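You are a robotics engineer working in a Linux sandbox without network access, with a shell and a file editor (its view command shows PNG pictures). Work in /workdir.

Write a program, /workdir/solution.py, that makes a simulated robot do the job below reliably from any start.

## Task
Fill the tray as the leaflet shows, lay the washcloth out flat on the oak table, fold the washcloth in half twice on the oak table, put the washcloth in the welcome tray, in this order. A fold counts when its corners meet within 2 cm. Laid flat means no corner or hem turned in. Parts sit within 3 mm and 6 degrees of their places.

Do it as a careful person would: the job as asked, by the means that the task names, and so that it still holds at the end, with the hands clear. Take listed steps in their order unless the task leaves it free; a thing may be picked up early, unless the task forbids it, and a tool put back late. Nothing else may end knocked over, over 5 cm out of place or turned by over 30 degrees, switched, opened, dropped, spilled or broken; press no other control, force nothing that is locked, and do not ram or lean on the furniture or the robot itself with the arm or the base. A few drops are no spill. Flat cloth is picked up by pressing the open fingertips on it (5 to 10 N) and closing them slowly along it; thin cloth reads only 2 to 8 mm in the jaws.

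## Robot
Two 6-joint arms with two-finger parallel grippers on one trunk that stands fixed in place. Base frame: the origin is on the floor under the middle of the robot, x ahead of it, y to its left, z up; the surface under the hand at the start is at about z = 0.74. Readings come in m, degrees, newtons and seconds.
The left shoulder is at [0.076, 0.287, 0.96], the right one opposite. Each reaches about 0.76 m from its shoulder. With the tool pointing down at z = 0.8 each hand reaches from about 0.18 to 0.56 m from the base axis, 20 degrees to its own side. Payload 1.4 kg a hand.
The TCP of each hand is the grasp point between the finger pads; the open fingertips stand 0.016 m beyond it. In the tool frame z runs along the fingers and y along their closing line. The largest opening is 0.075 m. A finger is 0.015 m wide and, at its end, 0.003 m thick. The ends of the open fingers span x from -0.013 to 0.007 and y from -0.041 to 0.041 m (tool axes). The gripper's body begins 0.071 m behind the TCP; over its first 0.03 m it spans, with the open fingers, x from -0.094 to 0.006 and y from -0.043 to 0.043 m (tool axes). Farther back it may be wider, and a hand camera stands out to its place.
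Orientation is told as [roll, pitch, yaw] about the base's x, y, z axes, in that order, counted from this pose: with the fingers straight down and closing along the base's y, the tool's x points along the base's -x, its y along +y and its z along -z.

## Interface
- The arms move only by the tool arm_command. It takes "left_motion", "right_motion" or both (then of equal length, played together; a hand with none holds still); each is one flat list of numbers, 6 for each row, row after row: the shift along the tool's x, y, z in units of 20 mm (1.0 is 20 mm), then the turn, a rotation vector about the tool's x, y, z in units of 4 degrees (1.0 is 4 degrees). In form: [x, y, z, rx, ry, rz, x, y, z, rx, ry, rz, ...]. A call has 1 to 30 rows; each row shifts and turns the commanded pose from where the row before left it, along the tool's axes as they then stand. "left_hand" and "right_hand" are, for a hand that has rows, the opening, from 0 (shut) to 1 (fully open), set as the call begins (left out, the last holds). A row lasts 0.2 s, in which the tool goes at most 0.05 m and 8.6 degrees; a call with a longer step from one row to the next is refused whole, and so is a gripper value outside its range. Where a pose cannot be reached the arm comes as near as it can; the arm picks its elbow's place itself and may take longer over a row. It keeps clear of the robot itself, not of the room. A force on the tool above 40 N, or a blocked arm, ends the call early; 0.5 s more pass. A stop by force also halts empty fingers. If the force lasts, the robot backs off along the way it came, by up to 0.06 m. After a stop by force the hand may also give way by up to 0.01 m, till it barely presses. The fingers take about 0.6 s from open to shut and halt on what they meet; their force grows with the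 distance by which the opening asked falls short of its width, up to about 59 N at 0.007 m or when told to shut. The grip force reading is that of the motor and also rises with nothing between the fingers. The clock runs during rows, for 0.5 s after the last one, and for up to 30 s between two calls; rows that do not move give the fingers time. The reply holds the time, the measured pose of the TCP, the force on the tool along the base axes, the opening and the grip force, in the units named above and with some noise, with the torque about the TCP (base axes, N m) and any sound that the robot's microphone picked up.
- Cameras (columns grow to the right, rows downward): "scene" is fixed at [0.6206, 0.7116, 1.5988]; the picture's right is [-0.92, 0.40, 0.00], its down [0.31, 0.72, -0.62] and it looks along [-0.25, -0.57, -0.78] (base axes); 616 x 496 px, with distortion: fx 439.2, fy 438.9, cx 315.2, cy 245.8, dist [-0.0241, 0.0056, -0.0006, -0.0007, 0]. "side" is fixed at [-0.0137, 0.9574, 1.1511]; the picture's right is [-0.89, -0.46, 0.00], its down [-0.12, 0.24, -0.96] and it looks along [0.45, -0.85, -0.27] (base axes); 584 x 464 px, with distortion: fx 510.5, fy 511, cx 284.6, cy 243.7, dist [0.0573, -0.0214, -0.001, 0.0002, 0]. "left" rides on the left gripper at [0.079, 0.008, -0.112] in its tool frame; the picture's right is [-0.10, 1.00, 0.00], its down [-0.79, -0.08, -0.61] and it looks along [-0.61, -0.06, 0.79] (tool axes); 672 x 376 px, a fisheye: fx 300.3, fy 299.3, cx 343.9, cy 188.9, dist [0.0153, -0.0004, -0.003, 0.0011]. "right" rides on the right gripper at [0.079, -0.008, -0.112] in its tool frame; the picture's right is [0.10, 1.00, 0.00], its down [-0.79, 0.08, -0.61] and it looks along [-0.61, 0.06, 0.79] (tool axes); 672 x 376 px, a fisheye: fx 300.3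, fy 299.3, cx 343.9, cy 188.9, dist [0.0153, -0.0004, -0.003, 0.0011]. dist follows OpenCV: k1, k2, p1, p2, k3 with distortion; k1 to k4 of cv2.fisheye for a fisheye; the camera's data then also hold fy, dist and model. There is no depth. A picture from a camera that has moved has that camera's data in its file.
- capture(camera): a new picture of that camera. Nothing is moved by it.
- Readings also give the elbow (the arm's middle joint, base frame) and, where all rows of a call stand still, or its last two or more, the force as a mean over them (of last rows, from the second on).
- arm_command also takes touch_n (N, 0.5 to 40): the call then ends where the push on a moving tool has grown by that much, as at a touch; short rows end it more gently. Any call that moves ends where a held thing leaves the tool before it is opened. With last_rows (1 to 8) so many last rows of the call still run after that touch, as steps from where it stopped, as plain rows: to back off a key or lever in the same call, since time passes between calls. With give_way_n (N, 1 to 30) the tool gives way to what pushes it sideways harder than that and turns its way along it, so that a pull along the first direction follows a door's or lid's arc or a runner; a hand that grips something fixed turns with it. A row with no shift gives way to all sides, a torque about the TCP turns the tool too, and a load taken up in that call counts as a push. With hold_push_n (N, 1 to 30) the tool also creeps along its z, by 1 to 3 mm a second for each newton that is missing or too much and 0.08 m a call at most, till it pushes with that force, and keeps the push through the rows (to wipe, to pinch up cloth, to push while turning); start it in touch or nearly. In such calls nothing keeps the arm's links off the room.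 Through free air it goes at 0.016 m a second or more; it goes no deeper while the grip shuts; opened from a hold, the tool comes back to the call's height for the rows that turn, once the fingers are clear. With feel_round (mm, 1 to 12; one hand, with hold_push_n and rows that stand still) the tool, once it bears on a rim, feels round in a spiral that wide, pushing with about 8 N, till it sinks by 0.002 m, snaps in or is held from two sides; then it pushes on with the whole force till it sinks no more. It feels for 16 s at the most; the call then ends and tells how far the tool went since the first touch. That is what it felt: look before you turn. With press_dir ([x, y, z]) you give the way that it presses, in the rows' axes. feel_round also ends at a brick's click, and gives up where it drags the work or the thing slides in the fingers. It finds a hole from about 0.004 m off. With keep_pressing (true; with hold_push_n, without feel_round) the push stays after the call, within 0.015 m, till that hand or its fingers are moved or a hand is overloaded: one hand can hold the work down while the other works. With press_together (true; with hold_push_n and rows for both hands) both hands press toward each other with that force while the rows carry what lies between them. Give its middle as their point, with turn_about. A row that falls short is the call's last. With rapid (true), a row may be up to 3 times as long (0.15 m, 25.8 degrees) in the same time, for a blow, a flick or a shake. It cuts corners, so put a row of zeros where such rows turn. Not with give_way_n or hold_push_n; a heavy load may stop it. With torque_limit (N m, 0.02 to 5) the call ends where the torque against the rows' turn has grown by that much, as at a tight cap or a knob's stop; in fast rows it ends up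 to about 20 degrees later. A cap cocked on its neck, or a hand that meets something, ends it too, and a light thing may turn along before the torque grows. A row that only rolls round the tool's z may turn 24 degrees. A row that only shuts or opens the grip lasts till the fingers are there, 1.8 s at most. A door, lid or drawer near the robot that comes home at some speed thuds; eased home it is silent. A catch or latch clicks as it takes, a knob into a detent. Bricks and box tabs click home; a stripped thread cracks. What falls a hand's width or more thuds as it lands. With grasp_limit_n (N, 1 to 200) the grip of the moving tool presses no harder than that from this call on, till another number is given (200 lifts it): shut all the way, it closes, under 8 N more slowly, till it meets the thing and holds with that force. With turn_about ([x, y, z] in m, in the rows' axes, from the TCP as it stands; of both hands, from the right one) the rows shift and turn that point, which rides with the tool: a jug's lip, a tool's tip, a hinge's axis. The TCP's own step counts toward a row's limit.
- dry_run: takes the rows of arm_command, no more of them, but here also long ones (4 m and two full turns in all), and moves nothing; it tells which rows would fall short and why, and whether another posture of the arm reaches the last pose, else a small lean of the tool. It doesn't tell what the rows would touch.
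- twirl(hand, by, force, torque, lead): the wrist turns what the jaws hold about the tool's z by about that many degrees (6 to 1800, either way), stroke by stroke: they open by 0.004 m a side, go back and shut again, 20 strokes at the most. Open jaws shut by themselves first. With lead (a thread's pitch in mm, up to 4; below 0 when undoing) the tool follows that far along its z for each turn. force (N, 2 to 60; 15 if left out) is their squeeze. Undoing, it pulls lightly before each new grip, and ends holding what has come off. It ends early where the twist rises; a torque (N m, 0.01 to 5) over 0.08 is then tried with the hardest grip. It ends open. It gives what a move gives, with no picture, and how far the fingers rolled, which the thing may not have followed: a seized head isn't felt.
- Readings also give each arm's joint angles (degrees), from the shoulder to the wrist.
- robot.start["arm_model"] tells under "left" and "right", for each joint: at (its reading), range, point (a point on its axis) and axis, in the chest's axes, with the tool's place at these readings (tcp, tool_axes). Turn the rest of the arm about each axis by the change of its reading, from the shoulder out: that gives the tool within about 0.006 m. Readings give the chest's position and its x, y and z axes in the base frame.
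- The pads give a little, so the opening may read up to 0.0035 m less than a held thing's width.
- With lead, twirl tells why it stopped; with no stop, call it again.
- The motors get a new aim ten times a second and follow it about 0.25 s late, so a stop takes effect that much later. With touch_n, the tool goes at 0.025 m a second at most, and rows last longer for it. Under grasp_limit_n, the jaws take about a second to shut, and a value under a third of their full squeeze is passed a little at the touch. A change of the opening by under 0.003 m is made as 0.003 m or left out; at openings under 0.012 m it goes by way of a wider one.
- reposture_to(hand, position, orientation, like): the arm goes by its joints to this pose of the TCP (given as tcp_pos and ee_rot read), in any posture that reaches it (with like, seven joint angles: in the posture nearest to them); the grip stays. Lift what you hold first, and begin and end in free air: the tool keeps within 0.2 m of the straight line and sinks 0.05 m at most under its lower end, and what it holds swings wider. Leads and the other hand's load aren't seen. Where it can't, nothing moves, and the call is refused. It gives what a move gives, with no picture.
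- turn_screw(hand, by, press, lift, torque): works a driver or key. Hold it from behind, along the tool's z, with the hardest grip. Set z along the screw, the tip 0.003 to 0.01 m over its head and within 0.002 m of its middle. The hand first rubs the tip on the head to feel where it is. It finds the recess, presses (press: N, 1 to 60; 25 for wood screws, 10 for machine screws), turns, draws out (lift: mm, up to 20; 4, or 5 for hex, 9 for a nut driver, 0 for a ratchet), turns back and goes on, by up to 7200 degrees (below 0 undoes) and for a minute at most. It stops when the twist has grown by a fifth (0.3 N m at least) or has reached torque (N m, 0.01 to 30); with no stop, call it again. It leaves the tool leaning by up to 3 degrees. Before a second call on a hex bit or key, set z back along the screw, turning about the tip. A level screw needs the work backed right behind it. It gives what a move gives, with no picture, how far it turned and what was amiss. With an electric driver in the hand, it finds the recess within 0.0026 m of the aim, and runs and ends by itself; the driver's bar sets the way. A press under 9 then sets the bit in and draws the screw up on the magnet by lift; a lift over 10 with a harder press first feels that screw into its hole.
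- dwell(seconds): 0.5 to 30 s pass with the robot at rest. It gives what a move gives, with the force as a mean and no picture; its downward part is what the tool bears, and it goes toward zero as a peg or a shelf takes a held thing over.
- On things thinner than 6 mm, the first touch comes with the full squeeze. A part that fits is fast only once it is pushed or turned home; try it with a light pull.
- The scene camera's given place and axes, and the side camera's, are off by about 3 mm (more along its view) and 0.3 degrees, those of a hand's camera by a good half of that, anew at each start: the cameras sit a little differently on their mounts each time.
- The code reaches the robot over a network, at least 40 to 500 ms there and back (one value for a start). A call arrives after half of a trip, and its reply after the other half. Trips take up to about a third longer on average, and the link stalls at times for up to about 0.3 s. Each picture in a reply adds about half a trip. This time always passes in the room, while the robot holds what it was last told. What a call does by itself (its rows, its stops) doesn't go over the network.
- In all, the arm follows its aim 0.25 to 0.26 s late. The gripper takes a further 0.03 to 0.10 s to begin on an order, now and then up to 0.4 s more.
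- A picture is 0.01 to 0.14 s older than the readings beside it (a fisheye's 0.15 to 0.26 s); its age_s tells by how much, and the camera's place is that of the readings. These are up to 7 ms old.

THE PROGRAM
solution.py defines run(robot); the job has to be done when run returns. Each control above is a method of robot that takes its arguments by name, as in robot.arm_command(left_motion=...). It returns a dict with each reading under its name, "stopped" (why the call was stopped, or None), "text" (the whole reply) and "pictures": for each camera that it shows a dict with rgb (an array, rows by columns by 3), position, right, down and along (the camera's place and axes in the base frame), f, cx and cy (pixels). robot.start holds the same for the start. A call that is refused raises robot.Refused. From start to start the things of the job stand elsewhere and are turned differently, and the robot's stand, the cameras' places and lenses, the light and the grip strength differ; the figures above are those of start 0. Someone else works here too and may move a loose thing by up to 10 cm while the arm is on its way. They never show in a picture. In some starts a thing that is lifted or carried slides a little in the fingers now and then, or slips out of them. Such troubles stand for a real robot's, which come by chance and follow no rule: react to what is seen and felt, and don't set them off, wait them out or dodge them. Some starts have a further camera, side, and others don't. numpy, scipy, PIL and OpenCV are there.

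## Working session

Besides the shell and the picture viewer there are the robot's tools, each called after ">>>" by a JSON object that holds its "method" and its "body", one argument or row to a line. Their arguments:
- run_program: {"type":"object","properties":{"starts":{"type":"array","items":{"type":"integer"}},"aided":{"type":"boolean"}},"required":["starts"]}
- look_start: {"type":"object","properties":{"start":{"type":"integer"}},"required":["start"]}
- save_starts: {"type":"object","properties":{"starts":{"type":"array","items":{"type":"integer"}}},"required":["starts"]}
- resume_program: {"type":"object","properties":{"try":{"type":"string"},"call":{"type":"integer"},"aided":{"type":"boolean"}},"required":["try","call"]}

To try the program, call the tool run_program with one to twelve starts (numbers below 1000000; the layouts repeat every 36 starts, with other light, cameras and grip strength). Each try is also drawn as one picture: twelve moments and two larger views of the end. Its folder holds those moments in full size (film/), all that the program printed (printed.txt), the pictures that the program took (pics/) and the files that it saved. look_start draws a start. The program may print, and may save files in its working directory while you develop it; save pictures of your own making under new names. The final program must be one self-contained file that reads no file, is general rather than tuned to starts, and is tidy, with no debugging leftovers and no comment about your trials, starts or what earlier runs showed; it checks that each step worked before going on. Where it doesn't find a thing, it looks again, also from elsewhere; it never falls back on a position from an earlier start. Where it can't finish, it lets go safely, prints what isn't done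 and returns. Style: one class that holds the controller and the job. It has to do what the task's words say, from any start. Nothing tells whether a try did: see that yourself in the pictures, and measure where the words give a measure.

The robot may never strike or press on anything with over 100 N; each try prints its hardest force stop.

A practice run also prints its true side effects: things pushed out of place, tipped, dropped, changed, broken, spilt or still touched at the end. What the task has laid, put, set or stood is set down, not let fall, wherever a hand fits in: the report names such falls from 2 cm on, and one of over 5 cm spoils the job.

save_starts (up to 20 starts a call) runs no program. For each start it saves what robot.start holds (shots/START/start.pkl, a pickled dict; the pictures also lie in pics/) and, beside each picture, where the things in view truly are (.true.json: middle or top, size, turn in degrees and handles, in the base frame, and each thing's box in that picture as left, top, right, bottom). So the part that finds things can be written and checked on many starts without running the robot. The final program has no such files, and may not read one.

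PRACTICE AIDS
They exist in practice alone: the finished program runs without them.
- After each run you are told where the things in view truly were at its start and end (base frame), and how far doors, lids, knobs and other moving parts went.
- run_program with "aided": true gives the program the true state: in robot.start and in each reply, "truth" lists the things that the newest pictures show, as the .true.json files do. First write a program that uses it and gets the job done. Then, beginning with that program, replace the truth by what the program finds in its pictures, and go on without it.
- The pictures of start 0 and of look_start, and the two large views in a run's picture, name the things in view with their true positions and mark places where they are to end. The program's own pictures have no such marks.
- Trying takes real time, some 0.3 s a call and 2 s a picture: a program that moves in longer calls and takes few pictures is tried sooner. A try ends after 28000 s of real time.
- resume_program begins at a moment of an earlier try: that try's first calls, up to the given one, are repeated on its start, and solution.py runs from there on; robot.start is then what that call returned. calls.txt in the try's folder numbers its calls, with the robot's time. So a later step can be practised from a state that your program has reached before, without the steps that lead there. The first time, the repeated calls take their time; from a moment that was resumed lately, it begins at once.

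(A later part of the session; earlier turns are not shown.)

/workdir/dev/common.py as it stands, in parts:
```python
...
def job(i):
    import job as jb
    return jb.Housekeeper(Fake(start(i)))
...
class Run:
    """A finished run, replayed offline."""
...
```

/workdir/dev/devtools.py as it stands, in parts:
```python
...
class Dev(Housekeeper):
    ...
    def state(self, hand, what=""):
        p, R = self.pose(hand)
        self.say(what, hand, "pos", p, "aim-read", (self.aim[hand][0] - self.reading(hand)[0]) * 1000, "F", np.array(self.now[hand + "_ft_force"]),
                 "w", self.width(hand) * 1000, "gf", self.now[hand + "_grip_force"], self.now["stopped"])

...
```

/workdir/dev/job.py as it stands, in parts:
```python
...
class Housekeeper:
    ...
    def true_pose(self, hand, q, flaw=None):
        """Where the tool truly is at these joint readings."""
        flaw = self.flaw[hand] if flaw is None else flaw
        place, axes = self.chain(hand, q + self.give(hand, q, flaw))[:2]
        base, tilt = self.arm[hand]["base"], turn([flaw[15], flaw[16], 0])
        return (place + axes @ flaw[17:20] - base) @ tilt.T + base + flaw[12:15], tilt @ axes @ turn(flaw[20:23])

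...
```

```bash
cd /workdir/dev; cat src/d_plan.py src/e_reach.py
```

```text
    # ------------------------------------------------------------------ keeping clear

    def body(self, hand, q, width):
        """Centres and radii of balls that cover the hand and the arm at these joint readings."""
        place, axes = self.true_pose(hand, q)
        shoulder, elbow, end, wrist = self.chain(hand, q)[2]
        finger = FINGER + [0, width / 2, 0]
        local = np.concatenate([finger, finger * [1, -1, 1], BALLS[:, :3]])
        points = place[..., None, :] + local @ np.swapaxes(axes, -1, -2)
        links = np.stack([elbow + share * (end - elbow) for share in (0, 0.25, 0.5, 0.75, 1)], -2)
        return np.concatenate([points, links], -2), np.r_[np.zeros(2 * len(finger)), BALLS[:, 3], np.full(5, 0.045)]

    def ground(self, points):
        """Distance from points to the table and the tray."""
        height = points[..., 2] - TABLE
        if self.tray is None:
            return height
        local = self.tray_local(points)
        solid = np.maximum((abs(local[..., :2]) - TRAY_HALF).max(-1), height - TRAY_TOP)
        bay = np.maximum((abs(local[..., :2] - (BAY[0], 0)) - BAY[1:]).max(-1), BAY_FLOOR - height)
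        return np.minimum(height, np.maximum(solid, -bay))

    def gap(self, points, skip=()):
        """Distance from points to the things that are known to stand on the table."""
        gaps = np.ones(points.shape[:-1])
        for name, thing in self.things.items():
            for x, y, radius, top in thing["posts"] * (name not in skip):
                gaps = np.minimum(gaps, np.maximum(np.hypot(points[..., 0] - x, points[..., 1] - y) - radius, points[..., 2] - top))
        return gaps

    def trunk(self, hand, q, points, other):
        """Distance from the points of an arm's body to the robot's plate and pole and to both upper arms, the other in this posture."""
        x, y, z = np.moveaxis(points, -1, 0)
        beyond = np.stack([x, abs(y), z], -1) - PLATE
        gaps = np.minimum(size(np.clip(beyond, 0, None)) + np.minimum(beyond.max(-1), 0), np.hypot(x, y) - 0.01)
        own = self.upper_arm(hand, q, points)
        own[..., -5:] = 1
        return np.minimum(np.minimum(gaps, own), self.upper_arm(OTHER[hand], other, points) - 0.035)

    def upper_arm(self, hand, q, points):
        """Distance from points to an arm's base and upper arm."""
        shoulder, elbow = (joint[..., None, :] for joint in self.chain(hand, q)[2][:2])
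        along = np.clip(((points - shoulder) * unit(elbow - shoulder)).sum(-1, keepdims=True), 0, self.arm[hand]["upper"])
        base = self.arm[hand]["base"]
        return np.minimum(size(points - shoulder - along * unit(elbow - shoulder)) - 0.035,
                          np.maximum(size(points[..., :2] - base[:2]) - 0.06, points[..., 2] - base[2] - 0.02))

    def room(self, hand, q, width=None, skip=(), low=False):
        """Free distance round an arm at these joint readings; below zero where it touches or cannot go.

        Unless low, it has to keep above everything that may stand on the table.
        """
        points, radii = self.body(hand, q, self.width(hand) if width is None else width)
        if low:
            ground = self.ground(points)
            gaps = np.where((radii == 0) & (ground > 0), 1, ground)
        else:
            gaps = points[..., 2] - TABLE - CLUTTER
        gaps = np.minimum(gaps, self.gap(points, skip))
        gaps = np.minimum(gaps, self.backdrop + 0.25 * (points[..., 2] - TABLE) - points[..., 0])
        other = OTHER[hand]
        posture = self.rest(other) if "arm" in skip else self.joints(other)
        room = (np.minimum(gaps, self.trunk(hand, q, points, posture) - GUARD) - radii).min(-1)
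        if "arm" not in skip:
            room = np.minimum(room, self.apart((points, radii), self.body(other, posture, self.width(other))) - 0.05)
        for shunned in self.shunned[hand]:
            room = np.where(abs(q - shunned)[..., :5].max(-1) < 0.1, -1, room)
        return np.minimum(room, (self.slack(hand, q) - 1.5) / 100)

    @staticmethod
    def apart(one, other):
        """Least distance between two bodies."""
        coarse = np.r_[1, 9, 16, 24, 30, 32, 36, 38:49]
        spans = size(one[0][..., coarse, None, :] - other[0][..., None, coarse, :])
        return (spans - one[1][coarse, None] - other[1][coarse]).min((-1, -2))

    def route(self, hand, goal, step=0.04, below=0.0, skip=()):
        """A free joint track to a posture, arching over what is in the way; None if there is none."""
        start = self.solve(hand, *self.aim[hand])
        share = np.linspace(0, 1, 41)[:, None]
        arch = np.sin(np.pi * share) ** 0.7
        for rise, fold, swing in itertools.product((0, 0.12, 0.25, 0.4, 0.6), (0, -0.3, 0.3), (0, -0.4)):
            track = start + share * (goal - start) + arch * [swing, -rise, fold, 0, 0, 0]
            room = self.room(hand, track, skip=skip)
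            place, axes = self.true_pose(hand, track)
            if below:
                room = np.minimum(room, place[:, 2] - below - TABLE - CLUTTER + 0.01)
            if room[-1] > -0.005 and room.min() >= min(0.02, room[0] - 0.002, room[-1] - 0.002):
                rows = np.r_[0, np.cumsum(self.strides(place, axes, step, min(7.5, 250 * step)) + 1e-6)]
                return self.resample(np.linspace(0, rows[-1], int(rows[-1]) + 2)[1:], rows, track)
        return None

    def travel(self, hand, goal, grip=None, **options):
        """Take an arm to a posture through free air; the other one makes way unless it is at work."""
        track = self.route(hand, goal, **options)
        if track is None and OTHER[hand] not in self.busy:
            self.park(OTHER[hand])
            track = self.route(hand, goal, **options)
        if track is None:
            raise RuntimeError(f"no free way for the {hand} arm")
        if self.play({hand: track}, None if grip is None else {hand: grip}):
            raise RuntimeError(f"the {hand} arm was stopped on its way")

    def rest(self, hand):
        """The posture in which an arm is out of the way."""
        side = self.arm[hand]["side"]
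        return self.solve(hand, np.array([0.25, -0.5 * side, 1.02]), facing(-45 * side, -10))

    def park(self, hand):
        if not np.allclose(self.joints(hand), self.rest(hand), atol=0.1):
            track = self.route(hand, self.rest(hand))
            if track is None or self.play({hand: track}):
                raise RuntimeError(f"the {hand} arm cannot get out of the way")

    # ------------------------------------------------------------------ choosing where to look from

    def vantage(self, hand, points, distance, slant, unlike, differ, count=2500):
        """A posture whose camera shows the points from about this far and this many degrees off the vertical.

        unlike holds earlier views to differ from, by a chord of directions. Returns its cost, the posture and the share of the points shown.
        """
        points = np.asarray(points, float).reshape(-1, 3)
        middle, dice = points.mean(0), self.dice
        offset, facing_axes = self.mount[hand]
        lens = dict(self.robot.start["pictures"][hand], place=np.zeros(3), axes=np.eye(3))
        free = cv2.erode(np.pad(self.free_pixels(hand, JAW).astype(np.uint8), 1), np.ones((25, 25), np.uint8))[1:-1, 1:-1]
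        pixels = dice.permutation(np.argwhere(free[::4, ::4]))[:count, ::-1] * 4.0
        out = heading(middle - self.arm[hand]["base"])
        tilt = facing(out, dice.uniform(-60, 25, count), dice.uniform(-35, 35, count))
        axes = tilt @ turn(dice.uniform(-2, 2, count)[:, None] * UP)
        sight = ((axes @ facing_axes) @ self.rays(lens, pixels)[..., None])[..., 0]
        far = dice.uniform(0.85, 1.5, count)
        q = self.joints_for(hand, middle - sight * (distance * far)[:, None] - axes @ offset, axes)
        cost = abs(np.degrees(np.arccos(-sight[:, 2])) - slant) / 40 + abs(np.log(far)) * 1.5
        cost += abs(q - self.joints(hand)).max(1) * 0.1
        for view in unlike:
            cost += np.clip(1 - size(sight - unit(middle - view["place"])) / differ, 0, 1) * differ / 0.6
            if view["camera"] == hand:
                cost += 0.5 * np.clip(1 - abs(q[:, 5] - view["q"][5]), 0, 1)
        usable = self.slack(hand, q) > 4
        if not usable.any():
            return np.inf, None, 0.0
        q, cost = q[usable], cost[usable]
        place, axes = self.camera_pose(hand, *self.true_pose(hand, q))
        shown = self.sample(free, self.project(dict(lens, place=place[:, None], axes=axes), points)).mean(1)
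        cost += 4 * (1 - shown)
        order = np.argsort(cost)[:300]
        line = middle + unit(place[order] - middle)[:, None] * np.arange(0.04, 0.2, 0.015)[:, None]
        blocked = self.gap(line)
        if OTHER[hand] in self.busy:
            balls, radii = self.body(OTHER[hand], self.joints(OTHER[hand]), self.width(OTHER[hand]))
            blocked = np.minimum(blocked, (size(line[..., None, :] - balls) - radii).min(-1))
        cost[order] += 1.5 * ramp(blocked.min(1), 0.015, 0)
        order = order[self.room(hand, q[order], JAW, skip=["arm"] * (OTHER[hand] not in self.busy)) > 0.02]
        order = order[np.argsort(cost[order])]
        return (cost[order[0]], q[order[0]], shown[order[0]]) if len(order) else (np.inf, None, 0.0)

    def observe(self, hands, points, distance, slant=0.0, unlike=(), differ=0.6):
        """Take the better placed of these hands to where its camera shows the points, and look; None if neither can."""
        for _ in range(3):
            options = {hand: self.vantage(hand, points, distance, slant, unlike, differ) for hand in hands if hand not in self.busy}
            hand = min(options, key=lambda hand: options[hand][0] + 0.2 * (hand != self.last_moved))
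            _, q, shown = options[hand]
            if shown < 0.3:
                break
            try:
                if OTHER[hand] not in self.busy:
                    self.park(OTHER[hand])
                self.travel(hand, q, JAW)
                return self.look(hand)
            except RuntimeError:
                self.shunned[hand].append(q)
        return None

    @staticmethod
    def patch(middle, half, z=TABLE):
        """Points that span a level square or rectangle."""
        return spot(middle, z) + np.array(list(itertools.product((-1, 0, 1), (-1, 0, 1), [0]))) * spot(np.ones(2) * half, 0)

    def find_tray(self):
        """Rough pose of the tray, from the first pictures or else from a look round."""
        views = [self.view_of(name, picture) for name, picture in self.robot.start["pictures"].items() if name != "side"]
        views.sort(key=lambda view: view["camera"] != "scene")
        for view in views:
            self.tray = self.spot_tray(view)
            if self.tray is not None:
                return
        for hand, y in (("right", -0.25), ("left", 0.1), ("right", -0.45)):
            view = self.observe([hand], self.patch((0.45, y), 0.2), 0.45, 15)
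            self.tray = view and self.spot_tray(view)
            if self.tray is not None:
                return
        raise RuntimeError("the tray is not to be seen")

    def get_bearings(self):
        """Look at the tray from many postures of each arm, to learn where it is and how the arms err."""
        self.find_tray()
        self.backdrop = self.tray[0] + 0.34
        views = []
        for hand in ("right", "left"):
            fitted = []
            for attempt in range(12):
                outline = self.tray_points([[x, y, TRAY_TOP] for x in (-0.14, 0, 0.14) for y in (-0.1, 0, 0.1)])
                view = self.observe([hand], outline, (0.3, 0.22)[attempt % 2], (20, 35, 10)[attempt % 3], fitted)
                if view is None:
                    continue
                if not self.sightings:
                    rough = self.spot_tray(view)
                    self.tray = self.tray if rough is None else rough
                if self.learn_from(view, 3 if fitted else 7) is not None:
                    self.calibrate()
                    fitted.append(view)
                if len(fitted) == 6:
                    break
            else:
                raise RuntimeError(f"the {hand} camera cannot make out the tray")
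            views += fitted
        return [self.view_of(view["camera"], view) for view in views]

    def eased(self, hand, place, axes, width=0.02, skip=("arm",)):
        """The least tilt of these tool axes with which a hand is comfortable at a place."""
        tilts = np.array([lean * toward(way) for lean in range(0, 76, 5) for way in range(0, 360, 30)])
        options = turn(np.radians(tilts)) @ axes
        q = self.joints_for(hand, np.asarray(place, float), options)
        room = self.room(hand, q, width, skip, low=True)
        cost = size(tilts) + 4 * np.clip(10 - self.slack(hand, q), 0, None) + 15 * ramp(room, 0.015, 0.005) + 1000 * (room < 0.005)
        return options[cost.argmin()]

    def bearing(self, hand, q, force):
        """Joint aims with which the tool, held up at these readings, pushes with this force."""
        tips = [place + TIP * axes[..., 2] for place, axes, *_ in (self.chain(hand, q), self.chain(hand, q + 1e-4 * np.eye(6)))]
        return q + (tips[1] - tips[0]) @ force / 1e-4 / STIFFNESS
```

```bash
cd /workdir/dev; python3 - <<'E'
from common import *
import job as jb
R=Run('046_start20'); H=R.H
for e in R.log:
    if 238<=e['n']<=252 or 286<=e['n']<=293: print(e['n'],e['kind'],e.get('tag'),e.get('error','')[:200],(e.get('reply') or {}).get('stopped'),[k for k in (e.get('reply') or {}) if 'reach' in k], e['pose']['right'][0].round(3) if 'pose' in e else '', e['pose']['left'][0].round(3) if 'pose' in e else '')
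print({h:len(s) for h,s in R.state['shunned'].items()})
E
```

```text
238 arm_command seat flower  None [] [ 0.54  -0.244  0.842] [ 0.411 -0.227  0.888]
239 capture seat flower  None []  
240 arm_command seat flower  None [] [ 0.54  -0.244  0.816] [ 0.411 -0.227  0.888]
241 arm_command seat flower  None [] [ 0.54  -0.243  0.816] [ 0.411 -0.227  0.888]
242 arm_command seat flower  None [] [ 0.54  -0.243  0.816] [ 0.411 -0.227  0.888]
243 arm_command seat flower  None [] [ 0.541 -0.243  0.817] [ 0.411 -0.227  0.888]
244 arm_command seat flower  None [] [ 0.529 -0.253  0.854] [ 0.411 -0.227  0.888]
245 capture seat flower  None []  
246 arm_command seat flower  None [] [ 0.531 -0.253  0.875] [ 0.411 -0.227  0.888]
247 arm_command search flower  None [] [ 0.241 -0.489  1.013] [ 0.411 -0.227  0.888]
248 arm_command search flower  None [] [ 0.241 -0.488  1.013] [0.411 0.093 0.915]
249 capture search flower  None []  
250 arm_command search flower  None [] [ 0.241 -0.488  1.013] [0.24  0.496 1.017]
251 arm_command search flower  None [] [ 0.169 -0.58   0.883] [0.24  0.496 1.017]
252 capture search flower  None []  
286 arm_command search flower  None [] [ 0.243 -0.487  1.013] [ 0.231 -0.169  0.925]
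287 capture search flower  None []  
288 arm_command search flower  None [] [ 0.243 -0.487  1.013] [0.238 0.496 1.018]
289 arm_command search flower  None [] [ 0.542 -0.28   0.882] [0.238 0.497 1.018]
290 capture search flower  None []  
291 arm_command search flower  None [] [ 0.508 -0.147  0.892] [0.238 0.497 1.018]
292 capture search flower  None []  
293 arm_command take flower  None [] [ 0.529 -0.258  0.868] [0.238 0.496 1.018]
{'left': 0, 'right': 36}
```

```bash
cd /workdir/dev; cp -r src src_ctx12a; python3 - <<'E'
from common import *
import job as jb
H=job(20)
d=np.array([-1,-1.6,-1.8,3.4,-1,-1.])
for post in ((5.8, 52, 55, 61.7, 77, -40),(2, 28, 99, 17, 68, -41.6),(-3,35,90,25,90,0),(5,20,110,15,85,10)):
    q=np.radians(post); p=H.true_pose('right',q)[0]
    print([((H.true_pose('right',q+np.radians(d*(np.arange(6)==k)))[0]-p)*1000).round(1).tolist() for k in (0,4,5)],((H.true_pose('right',q+np.radians(d))[0]-p)*1000).round(1))
E
cat src/h_cloth.py | sed -n 1,342p
```

```text
[[1.0, -8.5, 0.0], [-0.3, 2.9, 0.2], [0.6, -0.5, -0.0]] [-3.  -6.5 20.9]
[[0.8, -8.5, 0.0], [-0.5, 2.9, 0.5], [0.6, -0.5, 0.1]] [-0.1 -6.1 18. ]
[[-0.5, -8.4, -0.0], [0.1, 2.9, 0.0], [-0.0, -0.8, 0.0]] [-1.5 -6.3 18.3]
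[[1.0, -7.5, 0.0], [-0.5, 2.8, 0.3], [-0.0, -0.8, -0.1]] [-0.3 -5.5 16.3]

    # ------------------------------------------------------------------ seeing the cloth

    def footprint(self, views, middle, half, height=0.004):
        """The cloth's outline near a spot, counterclockwise in even steps, and where the pictures cut it off; None if it is not there."""
        grid = self.level_grid(np.subtract(middle[:2], half), np.add(middle[:2], half), TABLE + height, STEP)
        votes, seen = np.zeros((2,) + grid.shape[:2])
        for view in views:
            pixels = self.project(view, grid)
            weight = self.clear(view, pixels) * unit(view["place"] - grid)[..., 2] ** 16
            votes += weight * self.sample(self.likeness(view, "cloth"), pixels)
            seen += weight
        mask = ndimage.gaussian_filter(votes / (seen + 1e-12), 0.6) > 0.5
        contours = cv2.findContours(np.uint8(ndimage.binary_closing(mask, iterations=2) | mask), cv2.RETR_EXTERNAL, cv2.CHAIN_APPROX_NONE)[0]
        contour = max(contours, key=cv2.contourArea, default=None)
        if contour is None or cv2.contourArea(contour) * STEP ** 2 < 0.001:
            return None, None
        j, i = contour[:, 0].T
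        points = np.c_[ndimage.gaussian_filter1d(grid[i, j], 1, axis=0, mode="wrap"), ~ndimage.binary_erosion(seen > 1e-9, iterations=2)[i, j]]
        points = points if enclosed(points) > 0 else points[::-1]
        run = np.cumsum(size((points - np.roll(points, 1, 0))[:, :2]))
        points = self.resample(np.arange(0, run[-1], STEP), run, points, period=run[-1])
        return points[:, :3], points[:, 3] > 0

    def see_cloth(self, about, height=0.004):
        """The whole outline of the cloth, from as many pictures as it takes, beginning with these points."""
        views, places = [], [self.patch(self.site + [x, y, 0], 0.17) for x, y in ((0, 0), (0, 0.22), (0, -0.25), (0.2, 0))]
        for _ in range(8):
            views.append(self.observe(HANDS, about, 0.34, 0, views, 0.2))
            views = [view for view in views if view is not None]
            outline, cut = self.footprint(views, self.site, 0.55, height)
            if outline is not None and not cut.any():
                self.cloth_views = views
                return outline
            if outline is not None:
                about = np.r_[self.patch(outline[cut][cut.sum() // 2], 0.06), outline[cut][::10]]
            elif places:
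                about = places.pop(0)
        raise RuntimeError("the washcloth is not to be seen")

    @staticmethod
    def tips(outline, cut=None):
        """The corners of an outline: index, point, angle and inward heading."""
        count = round(0.022 / STEP)
        before, after = (heading((np.roll(outline, shift, 0) - outline).T) for shift in (count, -count))
        angle = (before - after) % 360
        sharpest = (angle == ndimage.minimum_filter1d(angle, count + 1, mode="wrap")) & (angle < 140)
        if cut is not None:
            sharpest &= ~ndimage.maximum_filter1d(cut, count + 1, mode="wrap")
        return [dict(index=k, point=outline[k], angle=angle[k], inward=after[k] + angle[k] / 2) for k in np.flatnonzero(sharpest)]

    @staticmethod
    def between(outline, one, two):
        """The stretch of an outline from one corner to another."""
        return np.roll(outline, -one["index"], 0)[:(two["index"] - one["index"]) % len(outline) + 1]

    def hems(self, outline):
        """Pairs of corners, with how unlike the ends of one whole hem they look."""
        pairs = []
        for one, two in itertools.permutations(self.tips(outline), 2):
            arc = self.between(outline, one, two)
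            if size(arc[-1] - arc[0]) > 0.1:
                courses = np.unwrap(heading((arc[10:] - arc[:-10]).T), period=360)
                dents = np.clip(-np.diff(courses[::8]), 0, None).sum()
                blunt = sum(max(tip["angle"] - 95, 0) / 20 + max(70 - tip["angle"], 0) / 60 for tip in (one, two))
                doubled = sum(size((tip["point"] - point)[:2]) < 0.05 for tip in (one, two) for point in self.doubled)
                pairs.append((abs(len(arc) * STEP - CLOTH) / 0.04 + dents / 50 + np.ptp(courses) / 100 + blunt + 1.5 * doubled, one, two))
        return sorted(pairs, key=lambda pair: pair[0])

    def square(self, outline):
        """The corners of a cloth that lies open, from the near left one on counterclockwise, and how far it is from flat."""
        tips = [tip for tip in self.tips(outline) if tip["angle"] < 115]
        if len(tips) != 4:
            return None, np.inf
        faults = [(1 - enclosed(outline) / CLOTH ** 2) * CLOTH]
        for one, two in zip(tips, tips[1:] + tips[:1]):
            arc = self.between(outline, one, two)
            faults += [CLOTH - size(arc[-1] - arc[0]), 1.3 * abs((arc - arc[0]) @ np.cross(UP, unit(arc[-1] - arc[0]))).max()]
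        corners = np.array([tip["point"] - 0.002 * toward(tip["inward"]) for tip in tips])
        return np.roll(corners, -(corners[:, 0] - corners[:, 1]).argmin(), 0), max(faults)

    def tip_again(self, view, known):
        """The point at which to pinch a corner, from a closer picture; the corner may stand up from the table."""
        tips = []
        for height in (0.006, 0.022, 0.04):
            outline, cut = self.footprint([view], known["point"], 0.09, height)
            tips += [(size((tip["point"] - known["point"])[:2]) + abs(wrap(tip["inward"] - known["inward"])) / 3000 + height / 3, tip)
                     for tip in ([] if outline is None else self.tips(outline, cut))]
        _, tip = min(tips + [(0.06, known)], key=lambda pair: pair[0])
        point = tip["point"] + 0.022 * toward(tip["inward"])
        if tip is known and self.sample(self.likeness(view, "cloth"), self.project(view, point[None]))[0] < 0.5:
            raise RuntimeError("the washcloth's corner is not where it was")
        self.say("tip again", tip is not known, (tip["point"] - known["point"]) * 1000)
        return point

    def box(self, outline):
        """Middle, forward and leftward directions and half sizes of the rectangle round an outline."""
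        middle, _, angle = cv2.minAreaRect(np.float32(outline[:, :2]))
        ahead = toward(wrap(angle, 90))
        left = np.cross(UP, ahead)
        return spot(middle, TABLE), ahead, left, np.ptp(outline @ ahead) / 2, np.ptp(outline @ left) / 2

    def hem(self, view, point, out, reach=0.035):
        """How far beyond a point the cloth ends in a level direction; None if a picture does not show it."""
        offsets = np.arange(-reach, reach, 0.001)
        lines = point + offsets[:, None, None] * out + np.linspace(-0.008, 0.008, 5)[:, None] * np.cross(UP, out)
        pixels = self.project(view, lines)
        like, free = self.sample(self.likeness(view, "cloth"), pixels) > 0.5, self.clear(view, pixels)
        ends = ndimage.binary_erosion(free, np.ones((5, 1)))[:-1] & like[:-1] & ~like[1:]
        found = [offsets[np.flatnonzero(column)[-1]] + 0.0005 for column in ends.T if column.any()]
        return np.median(found) if len(found) > 2 else None

    def corner(self, view, guess, one, two, reach=0.035):
        """Where a picture shows the corner whose hems face these two ways; None if it does not."""
        for _ in range(2):
            for out, other in ((one, two), (two, one)):
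                beyond = self.hem(view, guess - 0.025 * other, out, reach)
                if beyond is None:
                    return None
                guess = guess + beyond * out
        return guess

    def find_site(self, views):
        """Choose where the cloth is to be spread: beside the tray, just inside the table's near edge."""
        grid = self.level_grid((0.13, self.tray[1] - 0.2), (self.tray[0] - 0.12, self.tray[1] + 0.45), TABLE, STEP)
        rises, seen = np.zeros((2, len(grid) - 2))
        for view in views:
            pixels = self.project(view, grid)
            free = self.clear(view, pixels)
            bright, free = self.sample(self.tints(view), pixels)[..., 2], free[2:] & free[:-2]
            rises += (np.clip(bright[2:] - bright[:-2], -0.3, 0.3) * free).sum(1)
            seen += free.sum(1)
        self.edge = grid[(rises / (seen + 100)).argmax() + 1, 0, 0]
        self.site = np.array([max(self.edge + 0.034, 0.235) + CLOTH / 2, max(self.tray[1] + 0.29, 0.03), TABLE])

    # ------------------------------------------------------------------ handling the cloth

    def pinches(self, hand, point, across, opening, skews=(0,)):
        """Ways to pinch at a spot with the jaws closing about along a heading, the best first."""
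        side, skew, pitch = (np.ravel(axis) for axis in np.meshgrid((90, -90), skews, np.arange(-45, 41, 5)))
        out = heading(point - self.arm[hand]["base"])
        yaws = out + wrap(across + side + skew - out)
        tools = facing(yaws, pitch)
        costs = self.strain(hand, spot(point, self.floor(point) + 0.004) - TIP * tools[..., 2], tools, np.full(len(yaws), opening), ())
        costs += abs(skew) / 30 + abs(pitch + 5) / 30
        return [dict(hand=hand, point=point, yaw=yaws[k], tool=tools[k], cost=costs[k]) for k in np.argsort(costs)
                if np.isfinite(costs[k]) and point[0] - abs(tools[k, 0, 1]) * opening / 2 > self.edge - 0.002]

    def pair(self, options, opening):
        """The easiest two of these pinches, one for each hand, in which the hands keep apart; None if there are none."""
        best, bodies = {}, []
        for hand in HANDS:
            best[hand] = sorted(options[hand], key=lambda option: option["cost"])[:25]
            if not best[hand]:
                return None
            points, tools = (np.array([option[key] for option in best[hand]]) for key in ("point", "tool"))
            places = points - TIP * tools[..., 2]
            bodies.append(self.body(hand, np.stack([self.joints_for(hand, places + far * self.retreat(tools), tools) for far in (0, 0.1)], 1), opening))
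        gaps = self.apart((bodies[0][0][:, None], bodies[0][1]), bodies[1]).min(-1)
        costs = np.where(gaps > 0.065, np.add.outer(*([option["cost"] for option in best[hand]] for hand in HANDS)), np.inf)
        choice = np.unravel_index(costs.argmin(), costs.shape)
        return {hand: best[hand][k] for hand, k in zip(HANDS, choice)} if np.isfinite(costs.min()) else None

    def by_tips(self, hand, point, tool, ease=True):
        """The tool pose that brings the fingertips to a point."""
        tool = self.eased(hand, point - TIP * tool[:, 2], tool) if ease else tool
        return point - TIP * tool[:, 2], tool

    def clearance(self, poses, width):
        """Distance between the two arms at tool poses."""
        return self.apart(*(self.body(hand, self.joints_for(hand, *poses[hand]), width) for hand in HANDS))

    def abreast(self, points, tools):
        """Tool poses that bring both hands' fingertips to points, leaning apart as far as the hands need."""
        hinge = np.cross(UP, unit(points["left"] - points["right"]))
        for lean in np.radians(range(0, 60, 8)):
            poses = {hand: self.by_tips(hand, points[hand], turn(-self.arm[hand]["side"] * lean * hinge) @ tools[hand]) for hand in HANDS}
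            if self.clearance(poses, 0.02) > 0.065:
                break
        return poses

    def hover(self, grips, opening):
        """Bring hands over the spots of their pinches, and look."""
        for hand in HANDS:
            if hand not in grips:
                self.park(hand)
        for aside in np.arange(0, 0.07, 0.015):
            poses = {hand: self.clear_pose(hand, grip["point"] - TIP * grip["tool"][:, 2] - [0, aside * self.arm[hand]["side"], 0],
                                           grip["tool"], self.retreat(grip["tool"])) for hand, grip in grips.items()}
            if len(poses) < 2 or self.clearance(poses, JAW) > 0.06:
                break
        try:
            for hand, pose in poses.items():
                self.travel(hand, self.joints_for(hand, *pose), opening)
                self.busy.add(hand)
        finally:
            self.busy.clear()
        return {hand: self.look(hand) for hand in grips}

    def haul(self, paths, step=0.025, **options):
        """Straight moves with cloth in the jaws."""
        why = self.glide(paths, step, stray=0.06, **options)
        if why or min(self.width(hand) for hand in paths) < 0.001:
            raise RuntimeError(f"the washcloth is no longer held as it was: {why}")

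    def press(self, grips, height, force):
        """Press the fingertips on the cloth; returns the tool poses at which they meet it."""
        poses = {hand: self.by_tips(hand, spot(grip["point"], self.floor(grip["point"]) + height), grip["tool"], False) for hand, grip in grips.items()}
        if self.glide({hand: [(place + 0.04 * self.retreat(tool), tool), (place + 0.012 * UP, tool)] for hand, (place, tool) in poses.items()},
                      0.02, stray=0.03):
            raise RuntimeError("the hands cannot get down to the washcloth")
        rests = {hand: self.joints_for(hand, *pose) for hand, pose in poses.items()}
        self.play({hand: q + np.outer((0, 0.5, 1, 1), self.bearing(hand, q, -force * UP) - q) for hand, q in rests.items()})
        return poses

    def pinch(self, grips, height=0.002, force=8):
        """Press the open fingertips on the cloth, shut them and lift a little."""
        poses = self.press(grips, height, force)
        self.hold_still(list(grips), 2, 0.0, grasp_limit_n=200)
        self.play({hand: self.joints_for(hand, place + np.outer((0, 0.008, 0.016, 0.016), UP), np.array([tool] * 4))
                   for hand, (place, tool) in poses.items()})
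        self.say("pinched", [round(self.width(hand) * 1000, 1) for hand in grips])
        if min(self.width(hand) for hand in grips) < 0.001:
            raise RuntimeError("the fingers have not caught the washcloth")

    def let_go(self, hands, opening, sweep=np.zeros(3)):
        """Open the jaws, draw them off the cloth and take the hands up; notes where they leave a corner that is doubled."""
        self.doubled = [self.pose(hand)[0] for hand in hands if self.width(hand) > 0.0062]
        self.hold_still(hands, 1, opening)
        with contextlib.suppress(RuntimeError):
            ends = {hand: self.by_tips(hand, place + TIP * tool[:, 2] + sweep, tool) for hand, (place, tool) in zip(hands, map(self.goal, hands))}
            self.glide({hand: [end, self.clear_pose(hand, *end)] for hand, end in ends.items()}, 0.015, stray=0.06)
        self.withdraw(hands)

    def abandon_cloth(self):
        """After a mishap: lower whatever part of the cloth is still held onto its site, and let go."""
        holding = [hand for hand in HANDS if 0.001 < self.width(hand) < 0.02]
        for hand in HANDS:
            if hand not in holding:
                self.hold_still([hand], 1, 0.06)
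                self.withdraw([hand])
        if holding:
            points, tools = ({hand: self.goal(hand)[k] for hand in holding} for k in (0, 1))
            middle = np.mean(list(points.values()), 0)
            shift = spot(np.clip(middle - self.site, -0.08, 0.08) + self.site - middle, 0) * (middle[2] > TABLE + 0.1)
            for share in (1, 0):
                ends = {hand: spot(point + shift, self.floor(point + shift) + 0.012 + share * (point[2] - TABLE - 0.02)) for hand, point in points.items()}
                poses = self.abreast(ends, tools) if len(holding) == 2 else {hand: self.by_tips(hand, ends[hand], tools[hand]) for hand in holding}
                self.glide({hand: [pose] for hand, pose in poses.items()}, 0.02, stray=1)
            self.let_go(holding, 0.06)

    def span(self, pose):
        """Distance between the two hands' fingertips, as they stand or as commanded."""
        left, right = (place + TIP * tool[:, 2] for place, tool in map(pose, HANDS))
        return size(left - right)

    # ------------------------------------------------------------------ laying the cloth out

    def plan_spread(self, one, two):
        """The easiest way to take a hem by its two corners and bring it square before the robot; None if there is none."""
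        chord, plans = heading(two["point"] - one["point"]), []
        for hands, way in ((HANDS, -1), (HANDS[::-1], 1)):
            swing, options = wrap(90 * way - chord), {}
            if abs(swing) > 110:
                continue
            for hand, tip, diagonal in zip(hands, (one, two), (45, 135)):
                options[hand] = self.pinches(hand, tip["point"] + 0.022 * toward(tip["inward"]), tip["inward"] + 90, 0.06, range(-60, 61, 15))
                out = heading(self.site + [way * 0.13, -0.125 * self.arm[hand]["side"], 0] - self.arm[hand]["base"])
                for option in options[hand]:
                    off = option["yaw"] + swing + wrap(chord + diagonal - tip["inward"]) - out
                    option.update(tip=tip, end=out + np.clip(off, -80, 80), cost=option["cost"] + max(abs(off) - 80, 0) / 15)
            grips = self.pair(options, 0.06)
            if grips:
                plans.append(dict(grips=grips, way=way, cost=sum(grip["cost"] for grip in grips.values()) + abs(swing) / 90 + 3 * (way > 0)))
        return min(plans, key=lambda plan: plan["cost"], default=None)

    def spread(self, grips, way, **_):
        """Lift the cloth by two corners, pull the hem between them straight, and lay the cloth out while drawing it along."""
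        for hand, view in self.hover(grips, 0.06).items():
            grips[hand]["point"] = self.tip_again(view, grips[hand]["tip"])
        self.pinch(grips)
        first, line = (grips["left"]["point"] + grips["right"]["point"]) / 2, spot(grips["left"]["point"] - grips["right"]["point"], 0)

        def poses(stations):
            """Paths through stations (middle, gap, share of the turn)."""
            path = [self.abreast(
                {hand: middle - self.arm[hand]["side"] * gap / 2 * toward(90 + (1 - share) * wrap(heading(line) - 90)) for hand in HANDS},
                {hand: facing(grip["yaw"] + share * (grip["end"] - grip["yaw"]), -10) for hand, grip in grips.items()})
                for middle, gap, share in stations]
            return {hand: [station[hand] for station in path] for hand in HANDS}

        top, gap = np.array([0.38, self.site[1], TABLE + 0.33]), min(size(line), 0.22)
        self.haul(poses([(spot(first + share * (top - first), TABLE + height), size(line) + share * (gap - size(line)), share)
                         for share, height in ((0, 0.07), (0.3, 0.16), (0.65, 0.25), (1, 0.33))]))
        while gap < 0.42 and self.span(self.goal) - self.span(self.pose) < 0.012:
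            gap += 0.02
            self.haul(poses([(top, gap, 1)]), 0.01, rest=1)
        gap = self.span(self.pose) + 0.003
        self.say("taut", gap)
        run = 0.357 if way < 0 else min(0.357, self.site[0] - 0.07)
        stations = [(self.site + [way * (0.124 - share * run), 0, height], gap, 1) for share, height in (
            (1, 0.31), (0.93, 0.275), (0.735, 0.215), (0.37, 0.115), (0.09, 0.04), (0, 0.008))]
        self.haul(poses(stations[:1]), 0.02, rest=4)
        self.haul(poses(stations[1:]))
        self.let_go(HANDS, 0.06)

    def smooth(self, corners, ends):
        """Stroke two corners of the open cloth outward, so that its hems straighten; False if the hands cannot."""
        outs = {hand: unit(corners[k] - corners.mean(0)) for hand, k in zip(HANDS, ends)}
        grips = self.pair({hand: self.pinches(hand, corners[k], 0, 0.012, range(-90, 90, 15)) for hand, k in zip(HANDS, ends)}, 0.012)
        if grips:
            for hand, grip in grips.items():
                grip["point"] = grip["point"] - 0.024 * outs[hand]
            self.hover(grips, 0.012)
            tracks = {}
            for hand, (place, tool) in self.press(grips, 0.004, 4).items():
                postures = self.joints_for(hand, place + np.outer((0.005, 0.01, 0.015, 0.02, 0.025, 0.025), outs[hand]), np.array([tool] * 6))
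                tracks[hand] = np.array([self.bearing(hand, q, -4 * UP) for q in postures] + [postures[-1]])
            self.play(tracks)
            self.let_go(HANDS, 0.025)
        return bool(grips)

    def drag(self, point, across, stations, height=0.004):
        """Pinch the cloth with one hand and draw it through stations; False if no hand can."""
        grips = [grip for hand in HANDS for grip in self.pinches(hand, point, across, 0.06, range(-75, 76, 15))[:1]]
        if grips:
            grip = min(grips, key=lambda grip: grip["cost"] + 8 * size((np.array(stations) - self.arm[grip["hand"]]["base"])[:, :2]).max())
            hand = grip["hand"]
            self.hover({hand: grip}, 0.06)
            self.pinch({hand: grip}, height)
            self.haul({hand: [self.by_tips(hand, station, grip["tool"]) for station in stations]})
            self.let_go([hand], 0.06)
        return bool(grips)

    def nudge(self, outline, shift, ranks):
        """Draw the cloth along the table by a part of its outline that ranks first."""
        for k in np.argsort(ranks)[:120:10]:
            point = outline[k] + 0.03 * unit(outline.mean(0) - outline[k])
            if self.drag(point, heading(shift), [spot(point + share * shift, self.floor(point + share * shift) + rise)
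                                                 for share, rise in ((0, 0.03), (0.3, 0.025), (0.7, 0.02), (1, 0.012))]):
                return
```

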